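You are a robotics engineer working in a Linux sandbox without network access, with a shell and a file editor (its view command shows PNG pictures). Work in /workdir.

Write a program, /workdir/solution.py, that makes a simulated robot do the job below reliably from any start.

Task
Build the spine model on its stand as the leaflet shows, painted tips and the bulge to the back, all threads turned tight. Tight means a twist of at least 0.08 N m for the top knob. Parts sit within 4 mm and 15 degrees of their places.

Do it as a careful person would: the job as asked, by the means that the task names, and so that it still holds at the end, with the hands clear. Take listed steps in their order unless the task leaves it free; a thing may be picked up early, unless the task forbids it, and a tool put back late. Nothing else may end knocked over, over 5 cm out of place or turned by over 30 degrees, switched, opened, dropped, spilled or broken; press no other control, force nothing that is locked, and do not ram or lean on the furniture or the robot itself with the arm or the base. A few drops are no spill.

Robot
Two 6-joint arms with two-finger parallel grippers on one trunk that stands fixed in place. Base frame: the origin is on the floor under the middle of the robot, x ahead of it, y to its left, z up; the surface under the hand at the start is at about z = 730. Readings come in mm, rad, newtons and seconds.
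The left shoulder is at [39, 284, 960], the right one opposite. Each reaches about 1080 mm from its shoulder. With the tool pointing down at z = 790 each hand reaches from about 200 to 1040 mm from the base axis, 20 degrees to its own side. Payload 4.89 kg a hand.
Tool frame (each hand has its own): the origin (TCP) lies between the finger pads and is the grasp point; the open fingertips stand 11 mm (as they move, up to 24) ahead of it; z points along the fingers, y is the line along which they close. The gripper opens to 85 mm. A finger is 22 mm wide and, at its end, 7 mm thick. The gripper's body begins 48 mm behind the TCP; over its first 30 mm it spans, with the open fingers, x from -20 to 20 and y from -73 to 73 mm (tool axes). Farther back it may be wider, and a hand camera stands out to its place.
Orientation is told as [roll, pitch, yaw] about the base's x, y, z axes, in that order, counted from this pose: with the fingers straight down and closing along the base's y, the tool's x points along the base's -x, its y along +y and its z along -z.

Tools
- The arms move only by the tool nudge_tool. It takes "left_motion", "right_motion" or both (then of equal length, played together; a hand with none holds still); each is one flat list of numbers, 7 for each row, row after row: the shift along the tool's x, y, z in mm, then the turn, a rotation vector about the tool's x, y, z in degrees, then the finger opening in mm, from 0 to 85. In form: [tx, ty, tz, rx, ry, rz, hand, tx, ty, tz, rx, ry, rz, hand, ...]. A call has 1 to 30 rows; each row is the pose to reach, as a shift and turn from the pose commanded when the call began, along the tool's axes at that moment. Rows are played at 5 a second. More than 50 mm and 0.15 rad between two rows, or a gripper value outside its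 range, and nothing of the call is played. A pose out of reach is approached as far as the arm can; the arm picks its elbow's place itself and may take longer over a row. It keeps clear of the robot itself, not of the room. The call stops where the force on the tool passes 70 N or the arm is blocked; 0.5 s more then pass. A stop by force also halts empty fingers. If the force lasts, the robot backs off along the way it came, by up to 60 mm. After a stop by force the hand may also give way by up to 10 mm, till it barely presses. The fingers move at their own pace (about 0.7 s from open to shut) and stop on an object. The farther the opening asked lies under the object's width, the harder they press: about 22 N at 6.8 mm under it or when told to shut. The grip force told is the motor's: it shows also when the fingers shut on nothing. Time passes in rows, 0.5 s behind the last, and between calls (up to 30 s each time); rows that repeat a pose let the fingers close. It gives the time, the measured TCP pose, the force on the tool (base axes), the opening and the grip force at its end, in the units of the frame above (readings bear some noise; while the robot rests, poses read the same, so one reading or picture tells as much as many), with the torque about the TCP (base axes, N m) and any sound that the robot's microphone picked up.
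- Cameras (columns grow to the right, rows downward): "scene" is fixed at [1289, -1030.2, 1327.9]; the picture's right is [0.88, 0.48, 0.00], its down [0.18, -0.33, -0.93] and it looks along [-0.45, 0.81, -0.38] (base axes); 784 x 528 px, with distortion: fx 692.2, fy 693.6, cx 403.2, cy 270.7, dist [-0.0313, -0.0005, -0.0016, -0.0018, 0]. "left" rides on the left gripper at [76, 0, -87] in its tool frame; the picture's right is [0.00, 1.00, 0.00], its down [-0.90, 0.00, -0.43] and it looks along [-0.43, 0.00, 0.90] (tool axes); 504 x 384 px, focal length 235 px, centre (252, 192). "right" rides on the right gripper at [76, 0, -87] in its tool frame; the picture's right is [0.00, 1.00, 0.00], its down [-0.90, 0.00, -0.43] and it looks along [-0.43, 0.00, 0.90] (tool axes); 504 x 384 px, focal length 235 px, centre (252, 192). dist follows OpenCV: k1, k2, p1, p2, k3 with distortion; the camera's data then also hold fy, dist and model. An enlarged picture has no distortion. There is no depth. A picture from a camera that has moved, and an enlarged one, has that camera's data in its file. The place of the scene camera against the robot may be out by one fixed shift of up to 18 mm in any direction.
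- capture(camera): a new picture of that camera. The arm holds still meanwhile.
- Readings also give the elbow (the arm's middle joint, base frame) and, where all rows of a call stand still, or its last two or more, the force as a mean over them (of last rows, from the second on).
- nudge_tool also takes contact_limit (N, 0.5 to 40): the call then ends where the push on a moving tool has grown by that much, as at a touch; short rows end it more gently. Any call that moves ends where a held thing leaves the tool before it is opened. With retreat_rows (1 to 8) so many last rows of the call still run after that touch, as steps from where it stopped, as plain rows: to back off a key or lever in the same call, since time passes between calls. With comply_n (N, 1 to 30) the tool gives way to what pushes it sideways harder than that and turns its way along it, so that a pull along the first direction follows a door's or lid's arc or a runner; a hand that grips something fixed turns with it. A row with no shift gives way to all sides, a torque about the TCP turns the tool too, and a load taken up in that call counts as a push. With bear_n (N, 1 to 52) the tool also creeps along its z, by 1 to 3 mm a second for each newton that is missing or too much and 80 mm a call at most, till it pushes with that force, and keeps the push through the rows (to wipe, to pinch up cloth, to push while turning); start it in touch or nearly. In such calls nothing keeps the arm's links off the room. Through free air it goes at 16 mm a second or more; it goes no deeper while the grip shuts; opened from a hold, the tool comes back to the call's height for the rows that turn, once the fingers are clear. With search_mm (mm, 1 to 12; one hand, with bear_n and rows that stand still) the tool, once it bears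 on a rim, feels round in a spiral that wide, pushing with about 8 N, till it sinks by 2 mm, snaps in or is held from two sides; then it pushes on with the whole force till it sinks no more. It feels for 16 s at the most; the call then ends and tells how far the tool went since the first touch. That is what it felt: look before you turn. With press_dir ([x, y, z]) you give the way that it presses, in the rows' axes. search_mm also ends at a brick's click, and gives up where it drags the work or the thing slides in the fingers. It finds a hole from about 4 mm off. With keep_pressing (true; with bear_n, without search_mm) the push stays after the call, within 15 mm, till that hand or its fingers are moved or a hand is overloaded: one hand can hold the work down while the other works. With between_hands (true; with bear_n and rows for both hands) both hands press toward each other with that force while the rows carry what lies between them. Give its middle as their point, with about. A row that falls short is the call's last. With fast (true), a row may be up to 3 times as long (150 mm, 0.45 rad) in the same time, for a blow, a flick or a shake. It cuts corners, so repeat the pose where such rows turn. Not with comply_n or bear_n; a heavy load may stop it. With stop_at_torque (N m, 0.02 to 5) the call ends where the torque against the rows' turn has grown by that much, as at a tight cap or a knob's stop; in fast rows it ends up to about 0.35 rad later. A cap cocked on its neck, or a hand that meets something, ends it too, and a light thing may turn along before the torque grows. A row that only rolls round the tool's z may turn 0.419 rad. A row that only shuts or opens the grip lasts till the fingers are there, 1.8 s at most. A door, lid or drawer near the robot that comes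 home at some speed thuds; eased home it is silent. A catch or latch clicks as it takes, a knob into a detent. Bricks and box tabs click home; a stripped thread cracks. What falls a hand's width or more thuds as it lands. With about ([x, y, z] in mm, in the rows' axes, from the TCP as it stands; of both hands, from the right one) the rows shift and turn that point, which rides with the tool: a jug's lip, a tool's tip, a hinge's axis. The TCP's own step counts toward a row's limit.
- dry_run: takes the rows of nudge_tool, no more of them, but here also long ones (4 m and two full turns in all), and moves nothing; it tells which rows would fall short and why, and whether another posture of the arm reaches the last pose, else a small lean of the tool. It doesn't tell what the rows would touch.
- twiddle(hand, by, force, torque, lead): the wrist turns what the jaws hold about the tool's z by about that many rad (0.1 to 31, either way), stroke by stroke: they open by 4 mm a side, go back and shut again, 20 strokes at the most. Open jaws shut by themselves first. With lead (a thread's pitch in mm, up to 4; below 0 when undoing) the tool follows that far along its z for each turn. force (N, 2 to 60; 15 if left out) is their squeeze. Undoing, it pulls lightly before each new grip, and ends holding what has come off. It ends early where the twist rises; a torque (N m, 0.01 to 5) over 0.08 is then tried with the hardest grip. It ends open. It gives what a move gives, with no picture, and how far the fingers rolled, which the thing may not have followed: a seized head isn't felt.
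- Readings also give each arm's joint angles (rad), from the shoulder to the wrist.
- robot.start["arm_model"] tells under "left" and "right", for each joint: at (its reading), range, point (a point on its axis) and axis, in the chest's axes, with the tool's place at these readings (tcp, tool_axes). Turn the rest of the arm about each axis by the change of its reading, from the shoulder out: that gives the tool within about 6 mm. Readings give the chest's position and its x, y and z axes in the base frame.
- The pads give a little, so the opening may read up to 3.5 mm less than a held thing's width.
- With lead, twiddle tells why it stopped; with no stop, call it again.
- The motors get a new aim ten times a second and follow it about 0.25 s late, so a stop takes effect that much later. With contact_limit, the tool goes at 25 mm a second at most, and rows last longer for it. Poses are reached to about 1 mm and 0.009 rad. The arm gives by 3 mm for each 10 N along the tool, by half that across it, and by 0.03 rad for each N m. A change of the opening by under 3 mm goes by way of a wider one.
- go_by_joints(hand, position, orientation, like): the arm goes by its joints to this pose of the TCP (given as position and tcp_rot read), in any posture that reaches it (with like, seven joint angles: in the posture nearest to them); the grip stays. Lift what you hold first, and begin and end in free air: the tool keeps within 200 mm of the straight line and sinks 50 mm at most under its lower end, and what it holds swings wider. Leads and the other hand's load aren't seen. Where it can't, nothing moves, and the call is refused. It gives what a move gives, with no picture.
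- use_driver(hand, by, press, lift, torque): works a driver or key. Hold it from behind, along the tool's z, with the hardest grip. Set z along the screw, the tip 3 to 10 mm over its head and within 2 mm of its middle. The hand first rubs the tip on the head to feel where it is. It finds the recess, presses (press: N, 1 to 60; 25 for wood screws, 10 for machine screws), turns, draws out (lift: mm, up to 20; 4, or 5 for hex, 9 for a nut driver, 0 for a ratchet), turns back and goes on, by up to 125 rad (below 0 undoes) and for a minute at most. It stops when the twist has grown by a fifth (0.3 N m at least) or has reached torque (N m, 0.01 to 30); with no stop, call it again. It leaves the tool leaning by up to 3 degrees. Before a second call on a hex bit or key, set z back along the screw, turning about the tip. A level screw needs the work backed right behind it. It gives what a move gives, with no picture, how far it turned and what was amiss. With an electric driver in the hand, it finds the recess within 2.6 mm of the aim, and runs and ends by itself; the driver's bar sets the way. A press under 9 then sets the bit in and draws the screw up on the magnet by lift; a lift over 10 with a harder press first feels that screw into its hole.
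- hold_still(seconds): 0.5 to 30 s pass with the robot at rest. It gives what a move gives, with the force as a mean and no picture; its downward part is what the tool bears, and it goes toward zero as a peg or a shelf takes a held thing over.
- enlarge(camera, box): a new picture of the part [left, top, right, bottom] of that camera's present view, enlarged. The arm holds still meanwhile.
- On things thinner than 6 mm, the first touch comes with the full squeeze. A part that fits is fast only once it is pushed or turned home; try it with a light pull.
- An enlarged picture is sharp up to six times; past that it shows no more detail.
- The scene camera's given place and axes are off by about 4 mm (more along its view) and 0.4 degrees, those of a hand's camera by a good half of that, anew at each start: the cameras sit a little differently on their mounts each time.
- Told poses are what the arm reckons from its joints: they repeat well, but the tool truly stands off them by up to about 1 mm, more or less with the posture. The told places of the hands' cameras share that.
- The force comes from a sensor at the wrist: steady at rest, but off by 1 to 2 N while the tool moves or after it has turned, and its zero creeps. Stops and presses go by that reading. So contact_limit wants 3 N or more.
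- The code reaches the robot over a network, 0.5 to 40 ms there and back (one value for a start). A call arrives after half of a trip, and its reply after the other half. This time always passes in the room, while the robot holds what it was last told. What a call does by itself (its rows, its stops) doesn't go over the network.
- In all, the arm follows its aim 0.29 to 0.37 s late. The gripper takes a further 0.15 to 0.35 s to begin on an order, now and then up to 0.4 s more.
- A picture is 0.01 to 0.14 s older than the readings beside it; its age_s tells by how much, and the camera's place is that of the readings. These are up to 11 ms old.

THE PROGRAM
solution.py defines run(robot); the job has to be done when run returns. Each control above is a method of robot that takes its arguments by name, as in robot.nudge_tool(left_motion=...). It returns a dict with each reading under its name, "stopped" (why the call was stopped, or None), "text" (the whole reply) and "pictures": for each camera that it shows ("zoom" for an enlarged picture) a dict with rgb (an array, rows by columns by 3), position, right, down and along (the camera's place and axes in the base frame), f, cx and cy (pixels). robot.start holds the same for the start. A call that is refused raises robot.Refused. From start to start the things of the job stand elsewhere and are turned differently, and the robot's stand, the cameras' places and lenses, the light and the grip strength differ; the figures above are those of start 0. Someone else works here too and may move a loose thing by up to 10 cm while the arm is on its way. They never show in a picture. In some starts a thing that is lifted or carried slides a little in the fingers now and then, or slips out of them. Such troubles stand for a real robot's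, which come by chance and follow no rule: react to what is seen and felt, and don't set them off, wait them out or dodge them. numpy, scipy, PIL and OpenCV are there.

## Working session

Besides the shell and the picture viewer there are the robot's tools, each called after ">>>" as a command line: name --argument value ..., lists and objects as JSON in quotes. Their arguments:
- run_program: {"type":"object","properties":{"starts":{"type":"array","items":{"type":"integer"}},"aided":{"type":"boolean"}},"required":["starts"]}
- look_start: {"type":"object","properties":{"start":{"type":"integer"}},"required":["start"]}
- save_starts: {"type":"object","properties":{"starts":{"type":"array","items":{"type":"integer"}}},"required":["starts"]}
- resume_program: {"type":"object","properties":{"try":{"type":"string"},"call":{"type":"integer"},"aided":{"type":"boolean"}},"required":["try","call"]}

Start 0 reads:
t: 0.0
left_position: [577.4, 202.5, 1086.9]
left_tcp_rot: [-0.004, 0.0, 0.0]
left_force: [0.0, 0.0, 0.0]
left_moment: [0.0, 0.0, 0.0]
left_gripper_width: 85.1
left_grip_force: 0.1
left_joint angles: [0.155, 0.133, 0.0, 1.573, 1.705, 1.567, 0.155]
left_elbow: [115.1, 404.0, 1381.1]
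right_position: [632.1, -203.5, 1015.0]
right_tcp_rot: [0.0, 0.002, -0.003]
right_force: [0.0, 0.0, 0.0]
right_moment: [0.0, 0.0, 0.0]
right_gripper_width: 85.1
right_grip_force: 0.1
right_joint angles: [0.141, 0.29, 0.0, 1.567, 1.855, 1.571, 0.143]
right_elbow: [179.0, -396.0, 1367.2]
chest position: [-0.1, 0.1, 960.0]
chest axes: [[1.0, -0.0002, 0.0], [0.0002, 1.0, 0.0], [0.0, 0.0, 1.0]]
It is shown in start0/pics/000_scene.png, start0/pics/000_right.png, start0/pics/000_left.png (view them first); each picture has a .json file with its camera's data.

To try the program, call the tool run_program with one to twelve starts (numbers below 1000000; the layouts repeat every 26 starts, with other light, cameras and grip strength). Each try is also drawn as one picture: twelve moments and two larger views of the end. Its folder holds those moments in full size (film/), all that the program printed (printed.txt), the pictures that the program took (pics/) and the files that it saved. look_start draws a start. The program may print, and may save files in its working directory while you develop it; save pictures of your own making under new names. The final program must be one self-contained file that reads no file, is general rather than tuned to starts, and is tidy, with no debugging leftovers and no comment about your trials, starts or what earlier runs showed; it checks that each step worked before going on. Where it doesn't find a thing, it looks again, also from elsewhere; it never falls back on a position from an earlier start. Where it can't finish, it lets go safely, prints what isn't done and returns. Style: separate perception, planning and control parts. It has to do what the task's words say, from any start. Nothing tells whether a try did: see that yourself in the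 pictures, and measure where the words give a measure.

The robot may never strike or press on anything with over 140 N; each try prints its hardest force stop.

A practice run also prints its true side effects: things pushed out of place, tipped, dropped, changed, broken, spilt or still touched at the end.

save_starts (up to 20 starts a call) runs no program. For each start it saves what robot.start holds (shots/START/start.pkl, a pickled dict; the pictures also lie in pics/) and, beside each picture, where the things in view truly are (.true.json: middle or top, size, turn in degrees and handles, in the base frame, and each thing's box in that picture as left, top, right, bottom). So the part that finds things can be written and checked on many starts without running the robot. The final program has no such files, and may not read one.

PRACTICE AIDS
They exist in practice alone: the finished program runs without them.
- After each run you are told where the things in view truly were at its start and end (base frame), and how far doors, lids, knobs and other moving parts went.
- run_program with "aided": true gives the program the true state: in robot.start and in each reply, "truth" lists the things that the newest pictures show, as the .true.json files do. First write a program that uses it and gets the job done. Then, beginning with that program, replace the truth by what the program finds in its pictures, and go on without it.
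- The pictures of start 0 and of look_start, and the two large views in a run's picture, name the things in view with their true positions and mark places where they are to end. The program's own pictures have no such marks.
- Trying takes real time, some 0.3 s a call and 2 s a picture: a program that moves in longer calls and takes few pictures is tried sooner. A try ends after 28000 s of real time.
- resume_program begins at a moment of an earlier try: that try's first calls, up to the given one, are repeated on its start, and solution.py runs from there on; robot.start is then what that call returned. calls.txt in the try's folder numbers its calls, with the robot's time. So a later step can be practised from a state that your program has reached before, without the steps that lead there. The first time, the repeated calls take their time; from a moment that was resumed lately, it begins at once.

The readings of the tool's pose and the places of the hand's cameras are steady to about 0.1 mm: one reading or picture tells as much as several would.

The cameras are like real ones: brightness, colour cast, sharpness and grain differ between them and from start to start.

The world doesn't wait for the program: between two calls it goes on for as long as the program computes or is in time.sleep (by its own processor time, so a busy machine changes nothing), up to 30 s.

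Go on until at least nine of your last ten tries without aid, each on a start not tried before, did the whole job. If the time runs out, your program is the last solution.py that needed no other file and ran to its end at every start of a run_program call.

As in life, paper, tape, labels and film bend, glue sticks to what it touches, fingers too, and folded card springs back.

```bash
cd /workdir && ls -laR . | head -50 && cat start0/pics/*.json && nproc && free -g && python3 -c "import sys,cv2,scipy,numpy;print(sys.version,cv2.__version__,scipy.__version__,numpy.__version__)"
```

```text
.:
total 16
drwxr-xr-x  4 agent agent 4096 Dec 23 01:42 .
drwxr-xr-x 22 root  root  4096 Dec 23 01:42 ..
drwxr-xr-x  2 agent agent 4096 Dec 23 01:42 pics
drwxr-xr-x  3 agent agent 4096 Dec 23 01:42 start0

./pics:
total 8
drwxr-xr-x 2 agent agent 4096 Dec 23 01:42 .
drwxr-xr-x 4 agent agent 4096 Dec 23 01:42 ..

./start0:
total 12
drwxr-xr-x 3 agent agent 4096 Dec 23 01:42 .
drwxr-xr-x 4 agent agent 4096 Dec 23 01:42 ..
drwxr-xr-x 2 agent agent 4096 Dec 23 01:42 pics

./start0/pics:
total 1240
drwxr-xr-x 2 agent agent   4096 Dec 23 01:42 .
drwxr-xr-x 3 agent agent   4096 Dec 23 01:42 ..
-rw-r--r-- 1 agent agent    193 Jan  1  1970 000_left.json
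-rw-r--r-- 1 agent agent 298399 Jan  1  1970 000_left.png
-rw-r--r-- 1 agent agent    195 Jan  1  1970 000_right.json
-rw-r--r-- 1 agent agent 337234 Jan  1  1970 000_right.png
-rw-r--r-- 1 agent agent    279 Jan  1  1970 000_scene.json
-rw-r--r-- 1 agent agent 607636 Jan  1  1970 000_scene.png
{"position": [501.9, 203.0, 1174.9], "right": [0.0013, 1.0, -0.003], "down": [0.9018, 0.0001, 0.4323], "along": [0.4323, -0.0032, -0.9018], "f": 234.6, "cx": 252.0, "cy": 192.0, "age_s": 0.035}{"position": [557.3, -202.9, 1102.3], "right": [0.0045, 1.0, 0.0005], "down": [0.9024, -0.0043, 0.4308], "along": [0.4308, -0.0014, -0.9024], "f": 234.6, "cx": 252.0, "cy": 192.0, "age_s": 0.022}{"position": [1289.0, -1030.2, 1327.9], "right": [0.8753, 0.4837, 0.0], "down": [0.1827, -0.3307, -0.9259], "along": [-0.4478, 0.8104, -0.3778], "f": 692.2, "cx": 403.2, "cy": 270.7, "fy": 693.6, "dist": [-0.0313, -0.0005, -0.0016, -0.0018, 0], "model": "radial", "age_s": 0.077}2
               total        used        free      shared  buff/cache   available
Mem:               3           0           3           0           0           3
Swap:              0           0           0
3.13.15 (main, Aug  5 2026, 12:25:43) [GCC 15.3.0] 4.12.0 1.16.1 2.3.5
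```

View /workdir/start0/pics/000_scene.png

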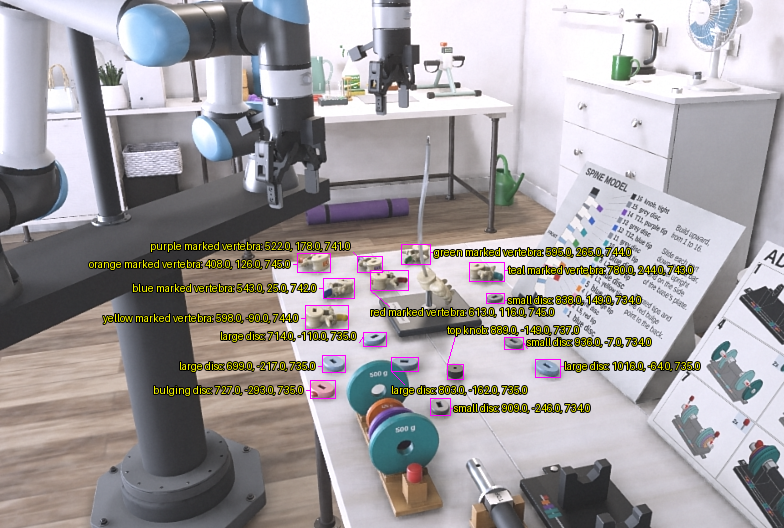

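View /workdir/start0/pics/000_right.png

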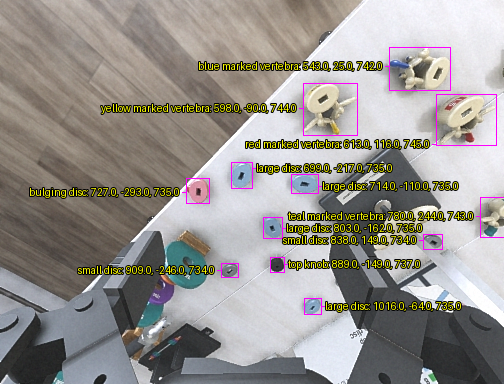

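View /workdir/start0/pics/000_left.png

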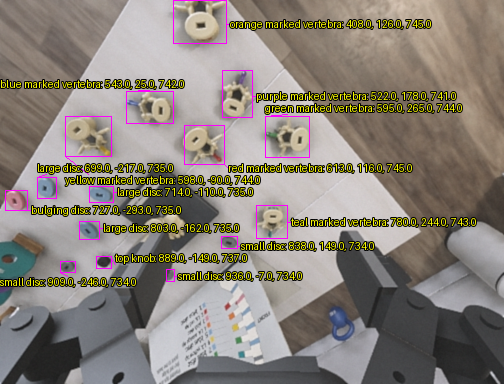

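>>> save_starts --starts '[0,1,2,3,4,5,6,7,8,9,10,11,12,13,14,15,16,17,18,19]'

```text
shots/0: start.pkl, pics/000_scene.true.json, pics/000_right.true.json, pics/000_left.true.json
shots/1: start.pkl, pics/000_scene.true.json, pics/000_right.true.json, pics/000_left.true.json
shots/2: start.pkl, pics/000_scene.true.json, pics/000_right.true.json, pics/000_left.true.json
shots/3: start.pkl, pics/000_scene.true.json, pics/000_right.true.json, pics/000_left.true.json
shots/4: start.pkl, pics/000_scene.true.json, pics/000_right.true.json, pics/000_left.true.json
shots/5: start.pkl, pics/000_scene.true.json, pics/000_right.true.json, pics/000_left.true.json
shots/6: start.pkl, pics/000_scene.true.json, pics/000_right.true.json, pics/000_left.true.json
shots/7: start.pkl, pics/000_scene.true.json, pics/000_right.true.json, pics/000_left.true.json
shots/8: start.pkl, pics/000_scene.true.json, pics/000_right.true.json, pics/000_left.true.json
shots/9: start.pkl, pics/000_scene.true.json, pics/000_right.true.json, pics/000_left.true.json
shots/10: start.pkl, pics/000_scene.true.json, pics/000_right.true.json, pics/000_left.true.json
shots/11: start.pkl, pics/000_scene.true.json, pics/000_right.true.json, pics/000_left.true.json
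shots/12: start.pkl, pics/000_scene.true.json, pics/000_right.true.json, pics/000_left.true.json
shots/13: start.pkl, pics/000_scene.true.json, pics/000_right.true.json, pics/000_left.true.json
shots/14: start.pkl, pics/000_scene.true.json, pics/000_right.true.json, pics/000_left.true.json
shots/15: start.pkl, pics/000_scene.true.json, pics/000_right.true.json, pics/000_left.true.json
shots/16: start.pkl, pics/000_scene.true.json, pics/000_right.true.json, pics/000_left.true.json
shots/17: start.pkl, pics/000_scene.true.json, pics/000_right.true.json, pics/000_left.true.json
shots/18: start.pkl, pics/000_scene.true.json, pics/000_right.true.json, pics/000_left.true.json
shots/19: start.pkl, pics/000_scene.true.json, pics/000_right.true.json, pics/000_left.true.json
```

>>> save_starts --starts '[20,21,22,23,24,25,26,27]'

```text
shots/20: start.pkl, pics/000_scene.true.json, pics/000_right.true.json, pics/000_left.true.json
shots/21: start.pkl, pics/000_scene.true.json, pics/000_right.true.json, pics/000_left.true.json
shots/22: start.pkl, pics/000_scene.true.json, pics/000_right.true.json, pics/000_left.true.json
shots/23: start.pkl, pics/000_scene.true.json, pics/000_right.true.json, pics/000_left.true.json
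shots/24: start.pkl, pics/000_scene.true.json, pics/000_right.true.json, pics/000_left.true.json
shots/25: start.pkl, pics/000_scene.true.json, pics/000_right.true.json, pics/000_left.true.json
shots/26: start.pkl, pics/000_scene.true.json, pics/000_right.true.json, pics/000_left.true.json
shots/27: start.pkl, pics/000_scene.true.json, pics/000_right.true.json, pics/000_left.true.json
```

```bash
cd /workdir && ls -R shots/0 && python3 -c "
import json,pickle
d=json.load(open('shots/0/pics/000_scene.true.json'))
if isinstance(d,list):
  for t in d: print(t)
else: print(d)
s=pickle.load(open('shots/0/start.pkl','rb'))
for k,v in s.items():
  if k!='pictures': print(k,':',v)
for k,v in s['pictures'].items(): print(k,{a:(b if a!='rgb' else b.shape) for a,b in v.items()})
"
```

```text
shots/0:
pics
start.pkl

shots/0/pics:
000_left.json
000_left.png
000_left.true.json
000_right.json
000_right.png
000_right.true.json
000_scene.json
000_scene.png
000_scene.true.json
{'time_s': 0.0, 'things': [{'name': 'large disc', 'centre': [803.0, -162.0, 735.0], 'size': [45.0, 32.0, 10.0], 'yaw': -154.0, 'tilt': 0, 'foot_top_z': [730.0, 740.0], 'box': [391, 357, 418, 371]}, {'name': 'red marked vertebra', 'centre': [613.0, 116.0, 745.0], 'size': [84.0, 81.0, 29.0], 'yaw': -48.0, 'tilt': 0, 'foot_top_z': [730.0, 759.0], 'box': [370, 270, 408, 290]}, {'name': 'bulging disc', 'centre': [727.0, -293.0, 735.0], 'size': [45.0, 38.0, 10.0], 'yaw': 169.0, 'tilt': 0, 'foot_top_z': [730.0, 740.0], 'box': [310, 380, 335, 398]}, {'name': 'orange marked vertebra', 'centre': [408.0, 126.0, 745.0], 'size': [80.0, 81.0, 29.0], 'yaw': 94.0, 'tilt': 0, 'foot_top_z': [730.0, 759.0], 'box': [297, 253, 330, 272]}, {'name': 'large disc', 'centre': [714.0, -110.0, 735.0], 'size': [45.0, 32.0, 10.0], 'yaw': 75.0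, 'tilt': 0, 'foot_top_z': [730.0, 740.0], 'box': [363, 332, 386, 346]}, {'name': 'yellow marked vertebra', 'centre': [598.0, -90.0, 744.0], 'size': [86.0, 80.0, 29.0], 'yaw': -56.0, 'tilt': 0, 'foot_top_z': [730.0, 759.0], 'box': [305, 305, 348, 329]}, {'name': 'large disc', 'centre': [699.0, -217.0, 735.0], 'size': [45.0, 32.0, 10.0], 'yaw': -23.0, 'tilt': 0, 'foot_top_z': [730.0, 740.0], 'box': [322, 355, 345, 372]}, {'name': 'green marked vertebra', 'centre': [595.0, 265.0, 744.0], 'size': [76.0, 79.0, 27.0], 'yaw': 172.0, 'tilt': 0, 'foot_top_z': [730.0, 757.0], 'box': [401, 244, 430, 264]}, {'name': 'large disc', 'centre': [1016.0, -64.0, 735.0], 'size': [45.0, 32.0, 10.0], 'yaw': 154.0, 'tilt': 0, 'foot_top_z': [730.0, 740.0], 'box': [535, 359, 560, 377]}, {'name': 'teal marked vertebra', 'centre': [780.0, 244.0, 743.0], 'size': [70.0, 78.0, 25.0], 'yaw': -94.0, 'tilt': 0, 'foot_top_z': [730.0, 755.0], 'box': [469, 262, 504, 281]}, {'name': 'small disc', 'centre': [936.0, -7.0, 734.0], 'size': [37.0, 28.0, 8.0], 'yaw': -25.0, 'tilt': 0, 'foot_top_z': [730.0, 738.0], 'box': [504, 337, 523, 349]}, {'name': 'blue marked vertebra', 'centre': [543.0, 25.0, 742.0], 'size': [52.0, 77.0, 24.0], 'yaw': 167.0, 'tilt': 0, 'foot_top_z': [730.0, 754.0], 'box': [323, 278, 354, 298]}, {'name': 'small disc', 'centre': [838.0, 149.0, 734.0], 'size': [37.0, 28.0, 8.0], 'yaw': -114.0, 'tilt': 0, 'foot_top_z': [730.0, 738.0], 'box': [486, 293, 504, 303]}, {'name': 'purple marked vertebra', 'centre': [522.0, 178.0, 741.0], 'size': [52.0, 76.0, 22.0], 'yaw': 70.0, 'tilt': 0, 'foot_top_z': [730.0, 752.0], 'box': [357, 256, 382, 272]}, {'name': 'small disc', 'centre': [909.0, -246.0, 734.0], 'size': [37.0, 28.0, 8.0], 'yaw': 133.0, 'tilt': 0, 'foot_top_z': [730.0, 738.0], 'box': [430, 398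, 450, 415]}, {'name': 'top knob', 'centre': [889.0, -149.0, 737.0], 'size': [28.0, 28.0, 15.0], 'yaw': -53.0, 'tilt': 0, 'foot_top_z': [730.0, 745.0], 'box': [447, 364, 463, 379]}]}
stopped : None
text : t: 0.0
left_position: [577.4, 202.5, 1086.9]
left_tcp_rot: [-0.004, 0.0, 0.0]
left_force: [0.0, 0.0, 0.0]
left_moment: [0.0, 0.0, 0.0]
left_gripper_width: 85.1
left_grip_force: 0.1
left_joint angles: [0.155, 0.133, 0.0, 1.573, 1.705, 1.567, 0.155]
left_elbow: [115.1, 404.0, 1381.1]
right_position: [632.1, -203.5, 1015.0]
right_tcp_rot: [0.0, 0.002, -0.003]
right_force: [0.0, 0.0, 0.0]
right_moment: [0.0, 0.0, 0.0]
right_gripper_width: 85.1
right_grip_force: 0.1
right_joint angles: [0.141, 0.29, 0.0, 1.567, 1.855, 1.571, 0.143]
right_elbow: [179.0, -396.0, 1367.2]
chest position: [-0.1, 0.1, 960.0]
chest axes: [[1.0, -0.0002, 0.0], [0.0002, 1.0, 0.0], [0.0, 0.0, 1.0]]
t : 0.0
left_position : [577.4, 202.5, 1086.9]
left_tcp_rot : [-0.004, 0.0, 0.0]
left_force : [0.0, 0.0, 0.0]
left_moment : [0.0, 0.0, 0.0]
left_gripper_width : 85.1
left_grip_force : 0.1
left_joint angles : [0.155, 0.133, 0.0, 1.573, 1.705, 1.567, 0.155]
left_elbow : [115.1, 404.0, 1381.1]
right_position : [632.1, -203.5, 1015.0]
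right_tcp_rot : [0.0, 0.002, -0.003]
right_force : [0.0, 0.0, 0.0]
right_moment : [0.0, 0.0, 0.0]
right_gripper_width : 85.1
right_grip_force : 0.1
right_joint angles : [0.141, 0.29, 0.0, 1.567, 1.855, 1.571, 0.143]
right_elbow : [179.0, -396.0, 1367.2]
chest position : [-0.1, 0.1, 960.0]
chest axes : [[1.0, -0.0002, 0.0], [0.0002, 1.0, 0.0], [0.0, 0.0, 1.0]]
arm_model : {'left': {'at': [0.15568, 0.13265, 0.0, 1.57237, 1.70536, 1.56765, 0.15603], 'range': [[-2.96706, 2.96706], [-1.65806, 1.95477], [0.0, 0.0], [0.03491, 2.86234], [-1.15192, 4.76475], [-2.96706, 2.96706], [-3.05433, 3.05433]], 'point': [[60.0, 420.0, 0.0], [38.6, 283.7, 0.0], [38.6, 283.7, 0.0], [114.4, 404.4, 421.3], [498.2, 344.2, 368.9], [478.5, 218.7, 368.9], [577.3, 202.9, 268.9]], 'axis': [[0.0, 0.0, -1.0], [0.155, 0.9879, 0.0], [0.0, 0.0, 0.0], [0.155, 0.9879, 0.0], [-0.155, -0.9879, 0.0], [0.9879, -0.155, 0.0005], [0.0, 0.0031, 1.0]], 'slides': [False, False, False, False, False, False, False], 'tcp': [577.3, 202.4, 126.9], 'tool_axes': [[-1.0, -0.0004, 0.0], [-0.0004, 1.0, -0.0031], [0.0, -0.0031, -1.0]]}, 'right': {'at': [0.14067, 0.28903, 0.0, 1.56731, 1.85494, 1.5701, 0.14364], 'range': [[-2.96706, 2.96706], [-1.65806, 1.95477], [0.0, 0.0], [0.03491, 2.86234], [-1.15192, 4.76475], [-2.96706, 2.96706], [-3.05433, 3.05433]], 'point': [[60.0, -420.0, 0.0], [40.7, -283.4, 0.0], [40.7, -283.4, 0.0], [179.0, -396.1, 407.4], [551.4, -343.3, 296.9], [533.6, -217.6, 296.9], [632.5, -203.5, 196.8]], 'axis': [[0.0, 0.0, 1.0], [-0.1402, 0.9901, 0.0], [0.0, 0.0, 0.0], [-0.1402, 0.9901, 0.0], [0.1402, -0.9901, 0.0], [-0.9901, -0.1402, 0.0014], [-0.0015, 0.0004, -1.0]], 'slides': [False, False, False, False, False, False, False], 'tcp': [632.2, -203.5, 54.7], 'tool_axes': [[-1.0, 0.003, 0.0015], [0.003, 1.0,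 0.0004], [-0.0015, 0.0004, -1.0]]}}
scene {'position': array([ 1289. , -1030.2,  1327.9]), 'right': array([0.8753, 0.4837, 0.    ]), 'down': array([ 0.1827, -0.3307, -0.9259]), 'along': array([-0.4478,  0.8104, -0.3778]), 'f': 692.2, 'cx': 403.2, 'cy': 270.7, 'fy': 693.6, 'dist': array([-0.0313, -0.0005, -0.0016, -0.0018,  0.    ]), 'model': 'radial', 'age_s': 0.077, 'rgb': (528, 784, 3)}
right {'position': array([ 557.3, -202.9, 1102.3]), 'right': array([4.5e-03, 1.0e+00, 5.0e-04]), 'down': array([ 0.9024, -0.0043,  0.4308]), 'along': array([ 0.4308, -0.0014, -0.9024]), 'f': 234.6, 'cx': 252.0, 'cy': 192.0, 'age_s': 0.022, 'rgb': (384, 504, 3)}
left {'position': array([ 501.9,  203. , 1174.9]), 'right': array([ 0.0013,  1.    , -0.003 ]), 'down': array([9.018e-01, 1.000e-04, 4.323e-01]), 'along': array([ 0.4323, -0.0032, -0.9018]), 'f': 234.6, 'cx': 252.0, 'cy': 192.0, 'age_s': 0.035, 'rgb': (384, 504, 3)}
```

```bash
cd /workdir && mkdir -p dev view && cat > dev/mont.py <<'E'
import sys,cv2,numpy as np
def mont(ims,cols,out,scale=1.0,labels=None):
    ims=[cv2.imread(i) if isinstance(i,str) else i for i in ims]
    h=max(i.shape[0] for i in ims);w=max(i.shape[1] for i in ims)
    rows=(len(ims)+cols-1)//cols
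    H,W=int(h*scale),int(w*scale)
    M=np.zeros((rows*H,cols*W,3),np.uint8)
    for k,i in enumerate(ims):
        if i.ndim==2: i=cv2.cvtColor(i,cv2.COLOR_GRAY2BGR)
        i=cv2.resize(i,(int(i.shape[1]*scale),int(i.shape[0]*scale)),interpolation=cv2.INTER_AREA if scale<1 else cv2.INTER_CUBIC)
        if labels: cv2.putText(i,str(labels[k]),(3,14),0,0.5,(0,0,255),1)
        M[(k//cols)*H:(k//cols)*H+i.shape[0],(k%cols)*W:(k%cols)*W+i.shape[1]]=i
    cv2.imwrite(out,M)
if __name__=='__main__':
    mont(sys.argv[4:],int(sys.argv[2]),sys.argv[1],float(sys.argv[3]),[a[-28:] for a in sys.argv[4:]])
E
python3 dev/mont.py view/a.png 2 1 shots/{1,2,3,4,5,6}/pics/000_scene.png
python3 dev/mont.py view/b.png 4 0.9 shots/{1,2,3,4,5,6}/pics/000_{right,left}.png
python3 - <<'E'
import json
for s in range(28):
    T={}
    for c in ['scene','left','right']:
        for t in json.load(open(f'shots/{s}/pics/000_{c}.true.json'))['things']:
            T[(t['name'],tuple(t['centre']))]=t
    print(s,len(T),[ (k[0].split()[0],int(k[1][0]),int(k[1][1]),t['tilt']) for k,t in sorted(T.items())])
E
```

```text
0 16 [('blue', 543, 25, 0), ('bulging', 727, -293, 0), ('green', 595, 265, 0), ('large', 699, -217, 0), ('large', 714, -110, 0), ('large', 803, -162, 0), ('large', 1016, -64, 0), ('orange', 408, 126, 0), ('purple', 522, 178, 0), ('red', 613, 116, 0), ('small', 838, 149, 0), ('small', 909, -246, 0), ('small', 936, -7, 0), ('teal', 780, 244, 0), ('top', 889, -149, 0), ('yellow', 598, -90, 0)]
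1 16 [('blue', 526, 39, 0), ('bulging', 902, -91, 0), ('green', 809, 365, 0), ('large', 729, -116, 0), ('large', 736, -260, 0), ('large', 851, -144, 0), ('large', 964, -224, 0), ('orange', 461, 112, 0), ('purple', 564, 241, 0), ('red', 616, 126, 0), ('small', 633, -169, 0), ('small', 800, -191, 0), ('small', 951, -37, 0), ('teal', 730, 277, 0), ('top', 838, -73, 0), ('yellow', 594, -56, 0)]
2 16 [('blue', 540, 33, 0), ('bulging', 881, -56, 0), ('green', 655, 378, 0), ('large', 646, -158, 0), ('large', 767, -199, 0), ('large', 847, -161, 0), ('large', 944, -131, 0), ('orange', 436, 99, 0), ('purple', 501, 197, 0), ('red', 603, 142, 0), ('small', 695, -237, 0), ('small', 840, 123, 0), ('small', 1006, -44, 0), ('teal', 739, 254, 0), ('top', 884, -222, 0), ('yellow', 596, -54, 0)]
3 16 [('blue', 573, -56, 0), ('bulging', 924, -272, 0), ('green', 688, 187, 0), ('large', 867, -178, 0), ('large', 868, -305, 0), ('large', 930, -132, 0), ('large', 979, -208, 0), ('orange', 499, 24, 0), ('purple', 585, 113, 0), ('red', 642, 18, 0), ('small', 701, -226, 0), ('small', 763, -174, 0), ('small', 839, -236, 0), ('teal', 847, 157, 0), ('top', 1068, -162, 0), ('yellow', 663, -122, 0)]
4 16 [('blue', 493, 8, 0), ('bulging', 952, -138, 0), ('green', 715, 415, 0), ('large', 721, -233, 0), ('large', 746, -149, 0), ('large', 843, -74, 0), ('large', 905, -45, 0), ('orange', 472, 160, 0), ('purple', 753, 262, 0), ('red', 596, 111, 0), ('small', 824, -163, 0), ('small', 917, 52, 0), ('small', 960, -1, 0), ('teal', 678, 183, 0), ('top', 914, -181, 0), ('yellow', 601, -71, 0)]
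5 16 [('blue', 413, -90, 0), ('bulging', 669, -215, 0), ('green', 558, 237, 0), ('large', 580, -229, 0), ('large', 726, -312, 0), ('large', 821, -169, 0), ('large', 829, -286, 0), ('orange', 348, 39, 0), ('purple', 560, 79, 0), ('red', 477, -6, 0), ('small', 763, 84, 0), ('small', 869, -38, 0), ('small', 888, -128, 0), ('teal', 640, 162, 0), ('top', 788, -250, 0), ('yellow', 509, -159, 0)]
6 16 [('blue', 518, -10, 0), ('bulging', 918, -237, 0), ('green', 706, 216, 0), ('large', 702, -291, 0), ('large', 786, -334, 0), ('large', 794, -230, 0), ('large', 835, -139, 0), ('orange', 403, 29, 0), ('purple', 494, 99, 0), ('red', 677, -177, 0), ('small', 901, -329, 0), ('small', 915, -13, 0), ('small', 981, -175, 0), ('teal', 628, 74, 0), ('top', 885, -170, 0), ('yellow', 583, -108, 0)]
7 16 [('blue', 534, -36, 0), ('bulging', 865, -234, 0), ('green', 760, 358, 0), ('large', 472, -103, 0), ('large', 714, -321, 0), ('large', 802, -260, 0), ('large', 852, 32, 0), ('orange', 429, 6, 0), ('purple', 726, 137, 0), ('red', 619, 73, 0), ('small', 885, -157, 0), ('small', 934, -80, 0), ('small', 979, -162, 0), ('teal', 478, 114, 0), ('top', 693, -193, 0), ('yellow', 591, -141, 0)]
8 16 [('blue', 609, -226, 0), ('bulging', 798, -220, 0), ('green', 688, 224, 0), ('large', 731, -263, 0), ('large', 851, -265, 0), ('large', 861, -174, 0), ('large', 961, -253, 0), ('orange', 385, 2, 0), ('purple', 447, 113, 0), ('red', 533, 38, 0), ('small', 651, -295, 0), ('small', 759, 69, 0), ('small', 845, 22, 0), ('teal', 620, 136, 0), ('top', 813, -133, 0), ('yellow', 495, -98, 0)]
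9 16 [('blue', 439, -73, 0), ('bulging', 695, -306, 0), ('green', 533, 225, 0), ('large', 741, 66, 0), ('large', 762, -197, 0), ('large', 836, -217, 0), ('large', 855, -125, 0), ('orange', 350, 27, 0), ('purple', 449, 129, 0), ('red', 549, 46, 0), ('small', 647, -190, 0), ('small', 887, -49, 0), ('small', 893, -269, 0), ('teal', 683, 212, 0), ('top', 787, 27, 0), ('yellow', 543, -127, 0)]
10 16 [('blue', 412, -109, 0), ('bulging', 839, -254, 0), ('green', 603, 239, 0), ('large', 497, -51, 0), ('large', 670, -266, 0), ('large', 835, -86, 0), ('large', 920, -169, 0), ('orange', 351, 16, 0), ('purple', 466, 101, 0), ('red', 601, 79, 0), ('small', 717, 89, 0), ('small', 781, -129, 0), ('small', 875, -346, 0), ('teal', 736, 202, 0), ('top', 707, -348, 0), ('yellow', 513, -176, 0)]
11 16 [('blue', 472, -58, 0), ('bulging', 879, -291, 0), ('green', 673, 258, 0), ('large', 646, -207, 0), ('large', 800, -308, 0), ('large', 1032, -127, 0), ('large', 1063, -211, 0), ('orange', 370, 13, 0), ('purple', 472, 83, 0), ('red', 552, 0, 0), ('small', 864, -110, 0), ('small', 879, 81, 0), ('small', 971, -91, 0), ('teal', 657, 127, 0), ('top', 940, -146, 0), ('yellow', 589, -135, 0)]
12 16 [('blue', 468, -23, 0), ('bulging', 861, -38, 0), ('green', 770, 192, 0), ('large', 711, -221, 0), ('large', 855, -246, 0), ('large', 930, -88, 0), ('large', 1013, -157, 0), ('orange', 400, 78, 0), ('purple', 512, 189, 0), ('red', 560, 68, 0), ('small', 624, -203, 0), ('small', 756, -267, 0), ('small', 811, -175, 0), ('teal', 631, 159, 0), ('top', 863, -130, 0), ('yellow', 584, -80, 0)]
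13 16 [('blue', 611, -30, 0), ('bulging', 1039, -172, 0), ('green', 810, 300, 0), ('large', 694, -274, 0), ('large', 735, -197, 0), ('large', 787, -320, 0), ('large', 941, -281, 0), ('orange', 524, 26, 0), ('purple', 619, 157, 0), ('red', 720, 95, 0), ('small', 851, -355, 0), ('small', 960, -132, 0), ('small', 1037, -81, 0), ('teal', 835, 168, 0), ('top', 831, -199, 0), ('yellow', 664, -122, 0)]
14 16 [('blue', 398, -193, 0), ('bulging', 696, 59, 0), ('green', 313, 173, 0), ('large', 512, 144, 0), ('large', 707, 134, 0), ('large', 781, 21, 0), ('large', 895, -21, 0), ('orange', 286, -153, 0), ('purple', 274, -13, 0), ('red', 406, -7, 0), ('small', 596, 138, 0), ('small', 708, -57, 0), ('small', 803, -218, 0), ('teal', 429, 126, 0), ('top', 810, 80, 0), ('yellow', 592, -164, 0)]
15 16 [('blue', 518, -53, 0), ('bulging', 920, -202, 0), ('green', 621, 222, 0), ('large', 664, -237, 0), ('large', 797, -233, 0), ('large', 905, -79, 0), ('large', 938, -301, 0), ('orange', 423, 25, 0), ('purple', 534, 103, 0), ('red', 612, 32, 0), ('small', 591, -215, 0), ('small', 737, -372, 0), ('small', 981, -129, 0), ('teal', 833, 182, 0), ('top', 840, 32, 0), ('yellow', 620, -117, 0)]
16 16 [('blue', 532, -150, 0), ('bulging', 911, 31, 0), ('green', 336, 164, 0), ('large', 673, 183, 0), ('large', 733, -34, 0), ('large', 746, 134, 0), ('large', 786, -154, 0), ('orange', 338, -136, 0), ('purple', 340, 62, 0), ('red', 463, -38, 0), ('small', 569, 177, 0), ('small', 851, 183, 0), ('small', 989, -7, 0), ('teal', 455, 112, 0), ('top', 802, -34, 0), ('yellow', 670, -133, 0)]
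17 16 [('blue', 561, 8, 0), ('bulging', 819, -154, 0), ('green', 678, 319, 0), ('large', 762, -214, 0), ('large', 792, -292, 0), ('large', 916, -90, 0), ('large', 941, -246, 0), ('orange', 485, 83, 0), ('purple', 572, 172, 0), ('red', 639, 87, 0), ('small', 728, -130, 0), ('small', 821, 210, 0), ('small', 847, -231, 0), ('teal', 720, 154, 0), ('top', 946, -146, 0), ('yellow', 601, -110, 0)]
18 16 [('blue', 383, -80, 0), ('bulging', 769, -168, 0), ('green', 592, 204, 0), ('large', 611, -167, 0), ('large', 650, -328, 0), ('large', 661, -235, 0), ('large', 833, -217, 0), ('orange', 328, 30, 0), ('purple', 509, 119, 0), ('red', 485, -8, 0), ('small', 735, -263, 0), ('small', 880, -303, 0), ('small', 902, -34, 0), ('teal', 709, 153, 0), ('top', 902, -210, 0), ('yellow', 526, -125, 0)]
19 16 [('blue', 451, -143, 0), ('bulging', 816, 191, 0), ('green', 341, 218, 0), ('large', 768, 65, 0), ('large', 770, -24, 0), ('large', 947, 167, 0), ('large', 970, 19, 0), ('orange', 319, -183, 0), ('purple', 328, 0, 0), ('red', 456, -46, 0), ('small', 663, 190, 0), ('small', 746, 144, 0), ('small', 879, -52, 0), ('teal', 465, 142, 0), ('top', 812, -96, 0), ('yellow', 664, -127, 0)]
20 16 [('blue', 458, -107, 0), ('bulging', 926, 162, 0), ('green', 371, 227, 0), ('large', 629, -176, 0), ('large', 670, -88, 0), ('large', 759, 58, 0), ('large', 763, -80, 0), ('orange', 333, -97, 0), ('purple', 317, 13, 0), ('red', 475, 20, 0), ('small', 748, -154, 0), ('small', 765, -14, 0), ('small', 815, -101, 0), ('teal', 450, 118, 0), ('top', 940, 94, 0), ('yellow', 587, -94, 0)]
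21 16 [('blue', 443, -118, 0), ('bulging', 828, -1, 0), ('green', 574, 166, 0), ('large', 650, -321, 0), ('large', 839, -237, 0), ('large', 895, -53, 0), ('large', 940, -184, 0), ('orange', 394, 2, 0), ('purple', 491, 91, 0), ('red', 570, -8, 0), ('small', 707, -404, 0), ('small', 747, -325, 0), ('small', 798, -168, 0), ('teal', 710, 138, 0), ('top', 692, -232, 0), ('yellow', 591, -160, 0)]
22 16 [('blue', 260, 42, 0), ('bulging', 724, -96, 0), ('green', 344, 292, 0), ('large', 577, -44, 0), ('large', 710, 153, 0), ('large', 711, 98, 0), ('large', 817, 18, 0), ('orange', 308, -78, 0), ('purple', 363, 52, 0), ('red', 607, 235, 0), ('small', 678, -7, 0), ('small', 755, 18, 0), ('small', 813, 227, 0), ('teal', 381, 154, 0), ('top', 826, -140, 0), ('yellow', 457, -72, 0)]
23 16 [('blue', 534, 43, 0), ('bulging', 726, -149, 0), ('green', 775, 338, 0), ('large', 800, -98, 0), ('large', 883, -71, 0), ('large', 932, -134, 0), ('large', 1007, -115, 0), ('orange', 427, 124, 0), ('purple', 512, 203, 0), ('red', 626, 148, 0), ('small', 816, 233, 0), ('small', 858, -219, 0), ('small', 910, 142, 0), ('teal', 680, 253, 0), ('top', 1002, 26, 0), ('yellow', 610, -50, 0)]
24 16 [('blue', 668, -117, 0), ('bulging', 923, 191, 0), ('green', 418, 236, 0), ('large', 575, -104, 0), ('large', 666, 196, 0), ('large', 728, 30, 0), ('large', 821, 119, 0), ('orange', 334, -153, 0), ('purple', 317, -18, 0), ('red', 445, -30, 0), ('small', 511, 208, 0), ('small', 737, 144, 0), ('small', 909, 43, 0), ('teal', 383, 80, 0), ('top', 765, -83, 0), ('yellow', 464, -175, 0)]
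25 16 [('blue', 536, -42, 0), ('bulging', 970, -144, 0), ('green', 607, 229, 0), ('large', 670, -182, 0), ('large', 734, -280, 0), ('large', 901, -74, 0), ('large', 1076, -181, 0), ('orange', 435, 40, 0), ('purple', 493, 155, 0), ('red', 642, 76, 0), ('small', 845, -131, 0), ('small', 914, -190, 0), ('small', 956, -286, 0), ('teal', 714, 173, 0), ('top', 820, 94, 0), ('yellow', 572, -144, 0)]
26 16 [('blue', 543, 25, 0), ('bulging', 727, -293, 0), ('green', 595, 265, 0), ('large', 699, -217, 0), ('large', 714, -110, 0), ('large', 803, -162, 0), ('large', 1016, -64, 0), ('orange', 408, 126, 0), ('purple', 522, 178, 0), ('red', 613, 116, 0), ('small', 838, 149, 0), ('small', 909, -246, 0), ('small', 936, -7, 0), ('teal', 780, 244, 0), ('top', 889, -149, 0), ('yellow', 598, -90, 0)]
27 16 [('blue', 526, 39, 0), ('bulging', 902, -91, 0), ('green', 809, 365, 0), ('large', 729, -116, 0), ('large', 736, -260, 0), ('large', 851, -144, 0), ('large', 964, -224, 0), ('orange', 461, 112, 0), ('purple', 564, 241, 0), ('red', 616, 126, 0), ('small', 633, -169, 0), ('small', 800, -191, 0), ('small', 951, -37, 0), ('teal', 730, 277, 0), ('top', 838, -73, 0), ('yellow', 594, -56, 0)]
```

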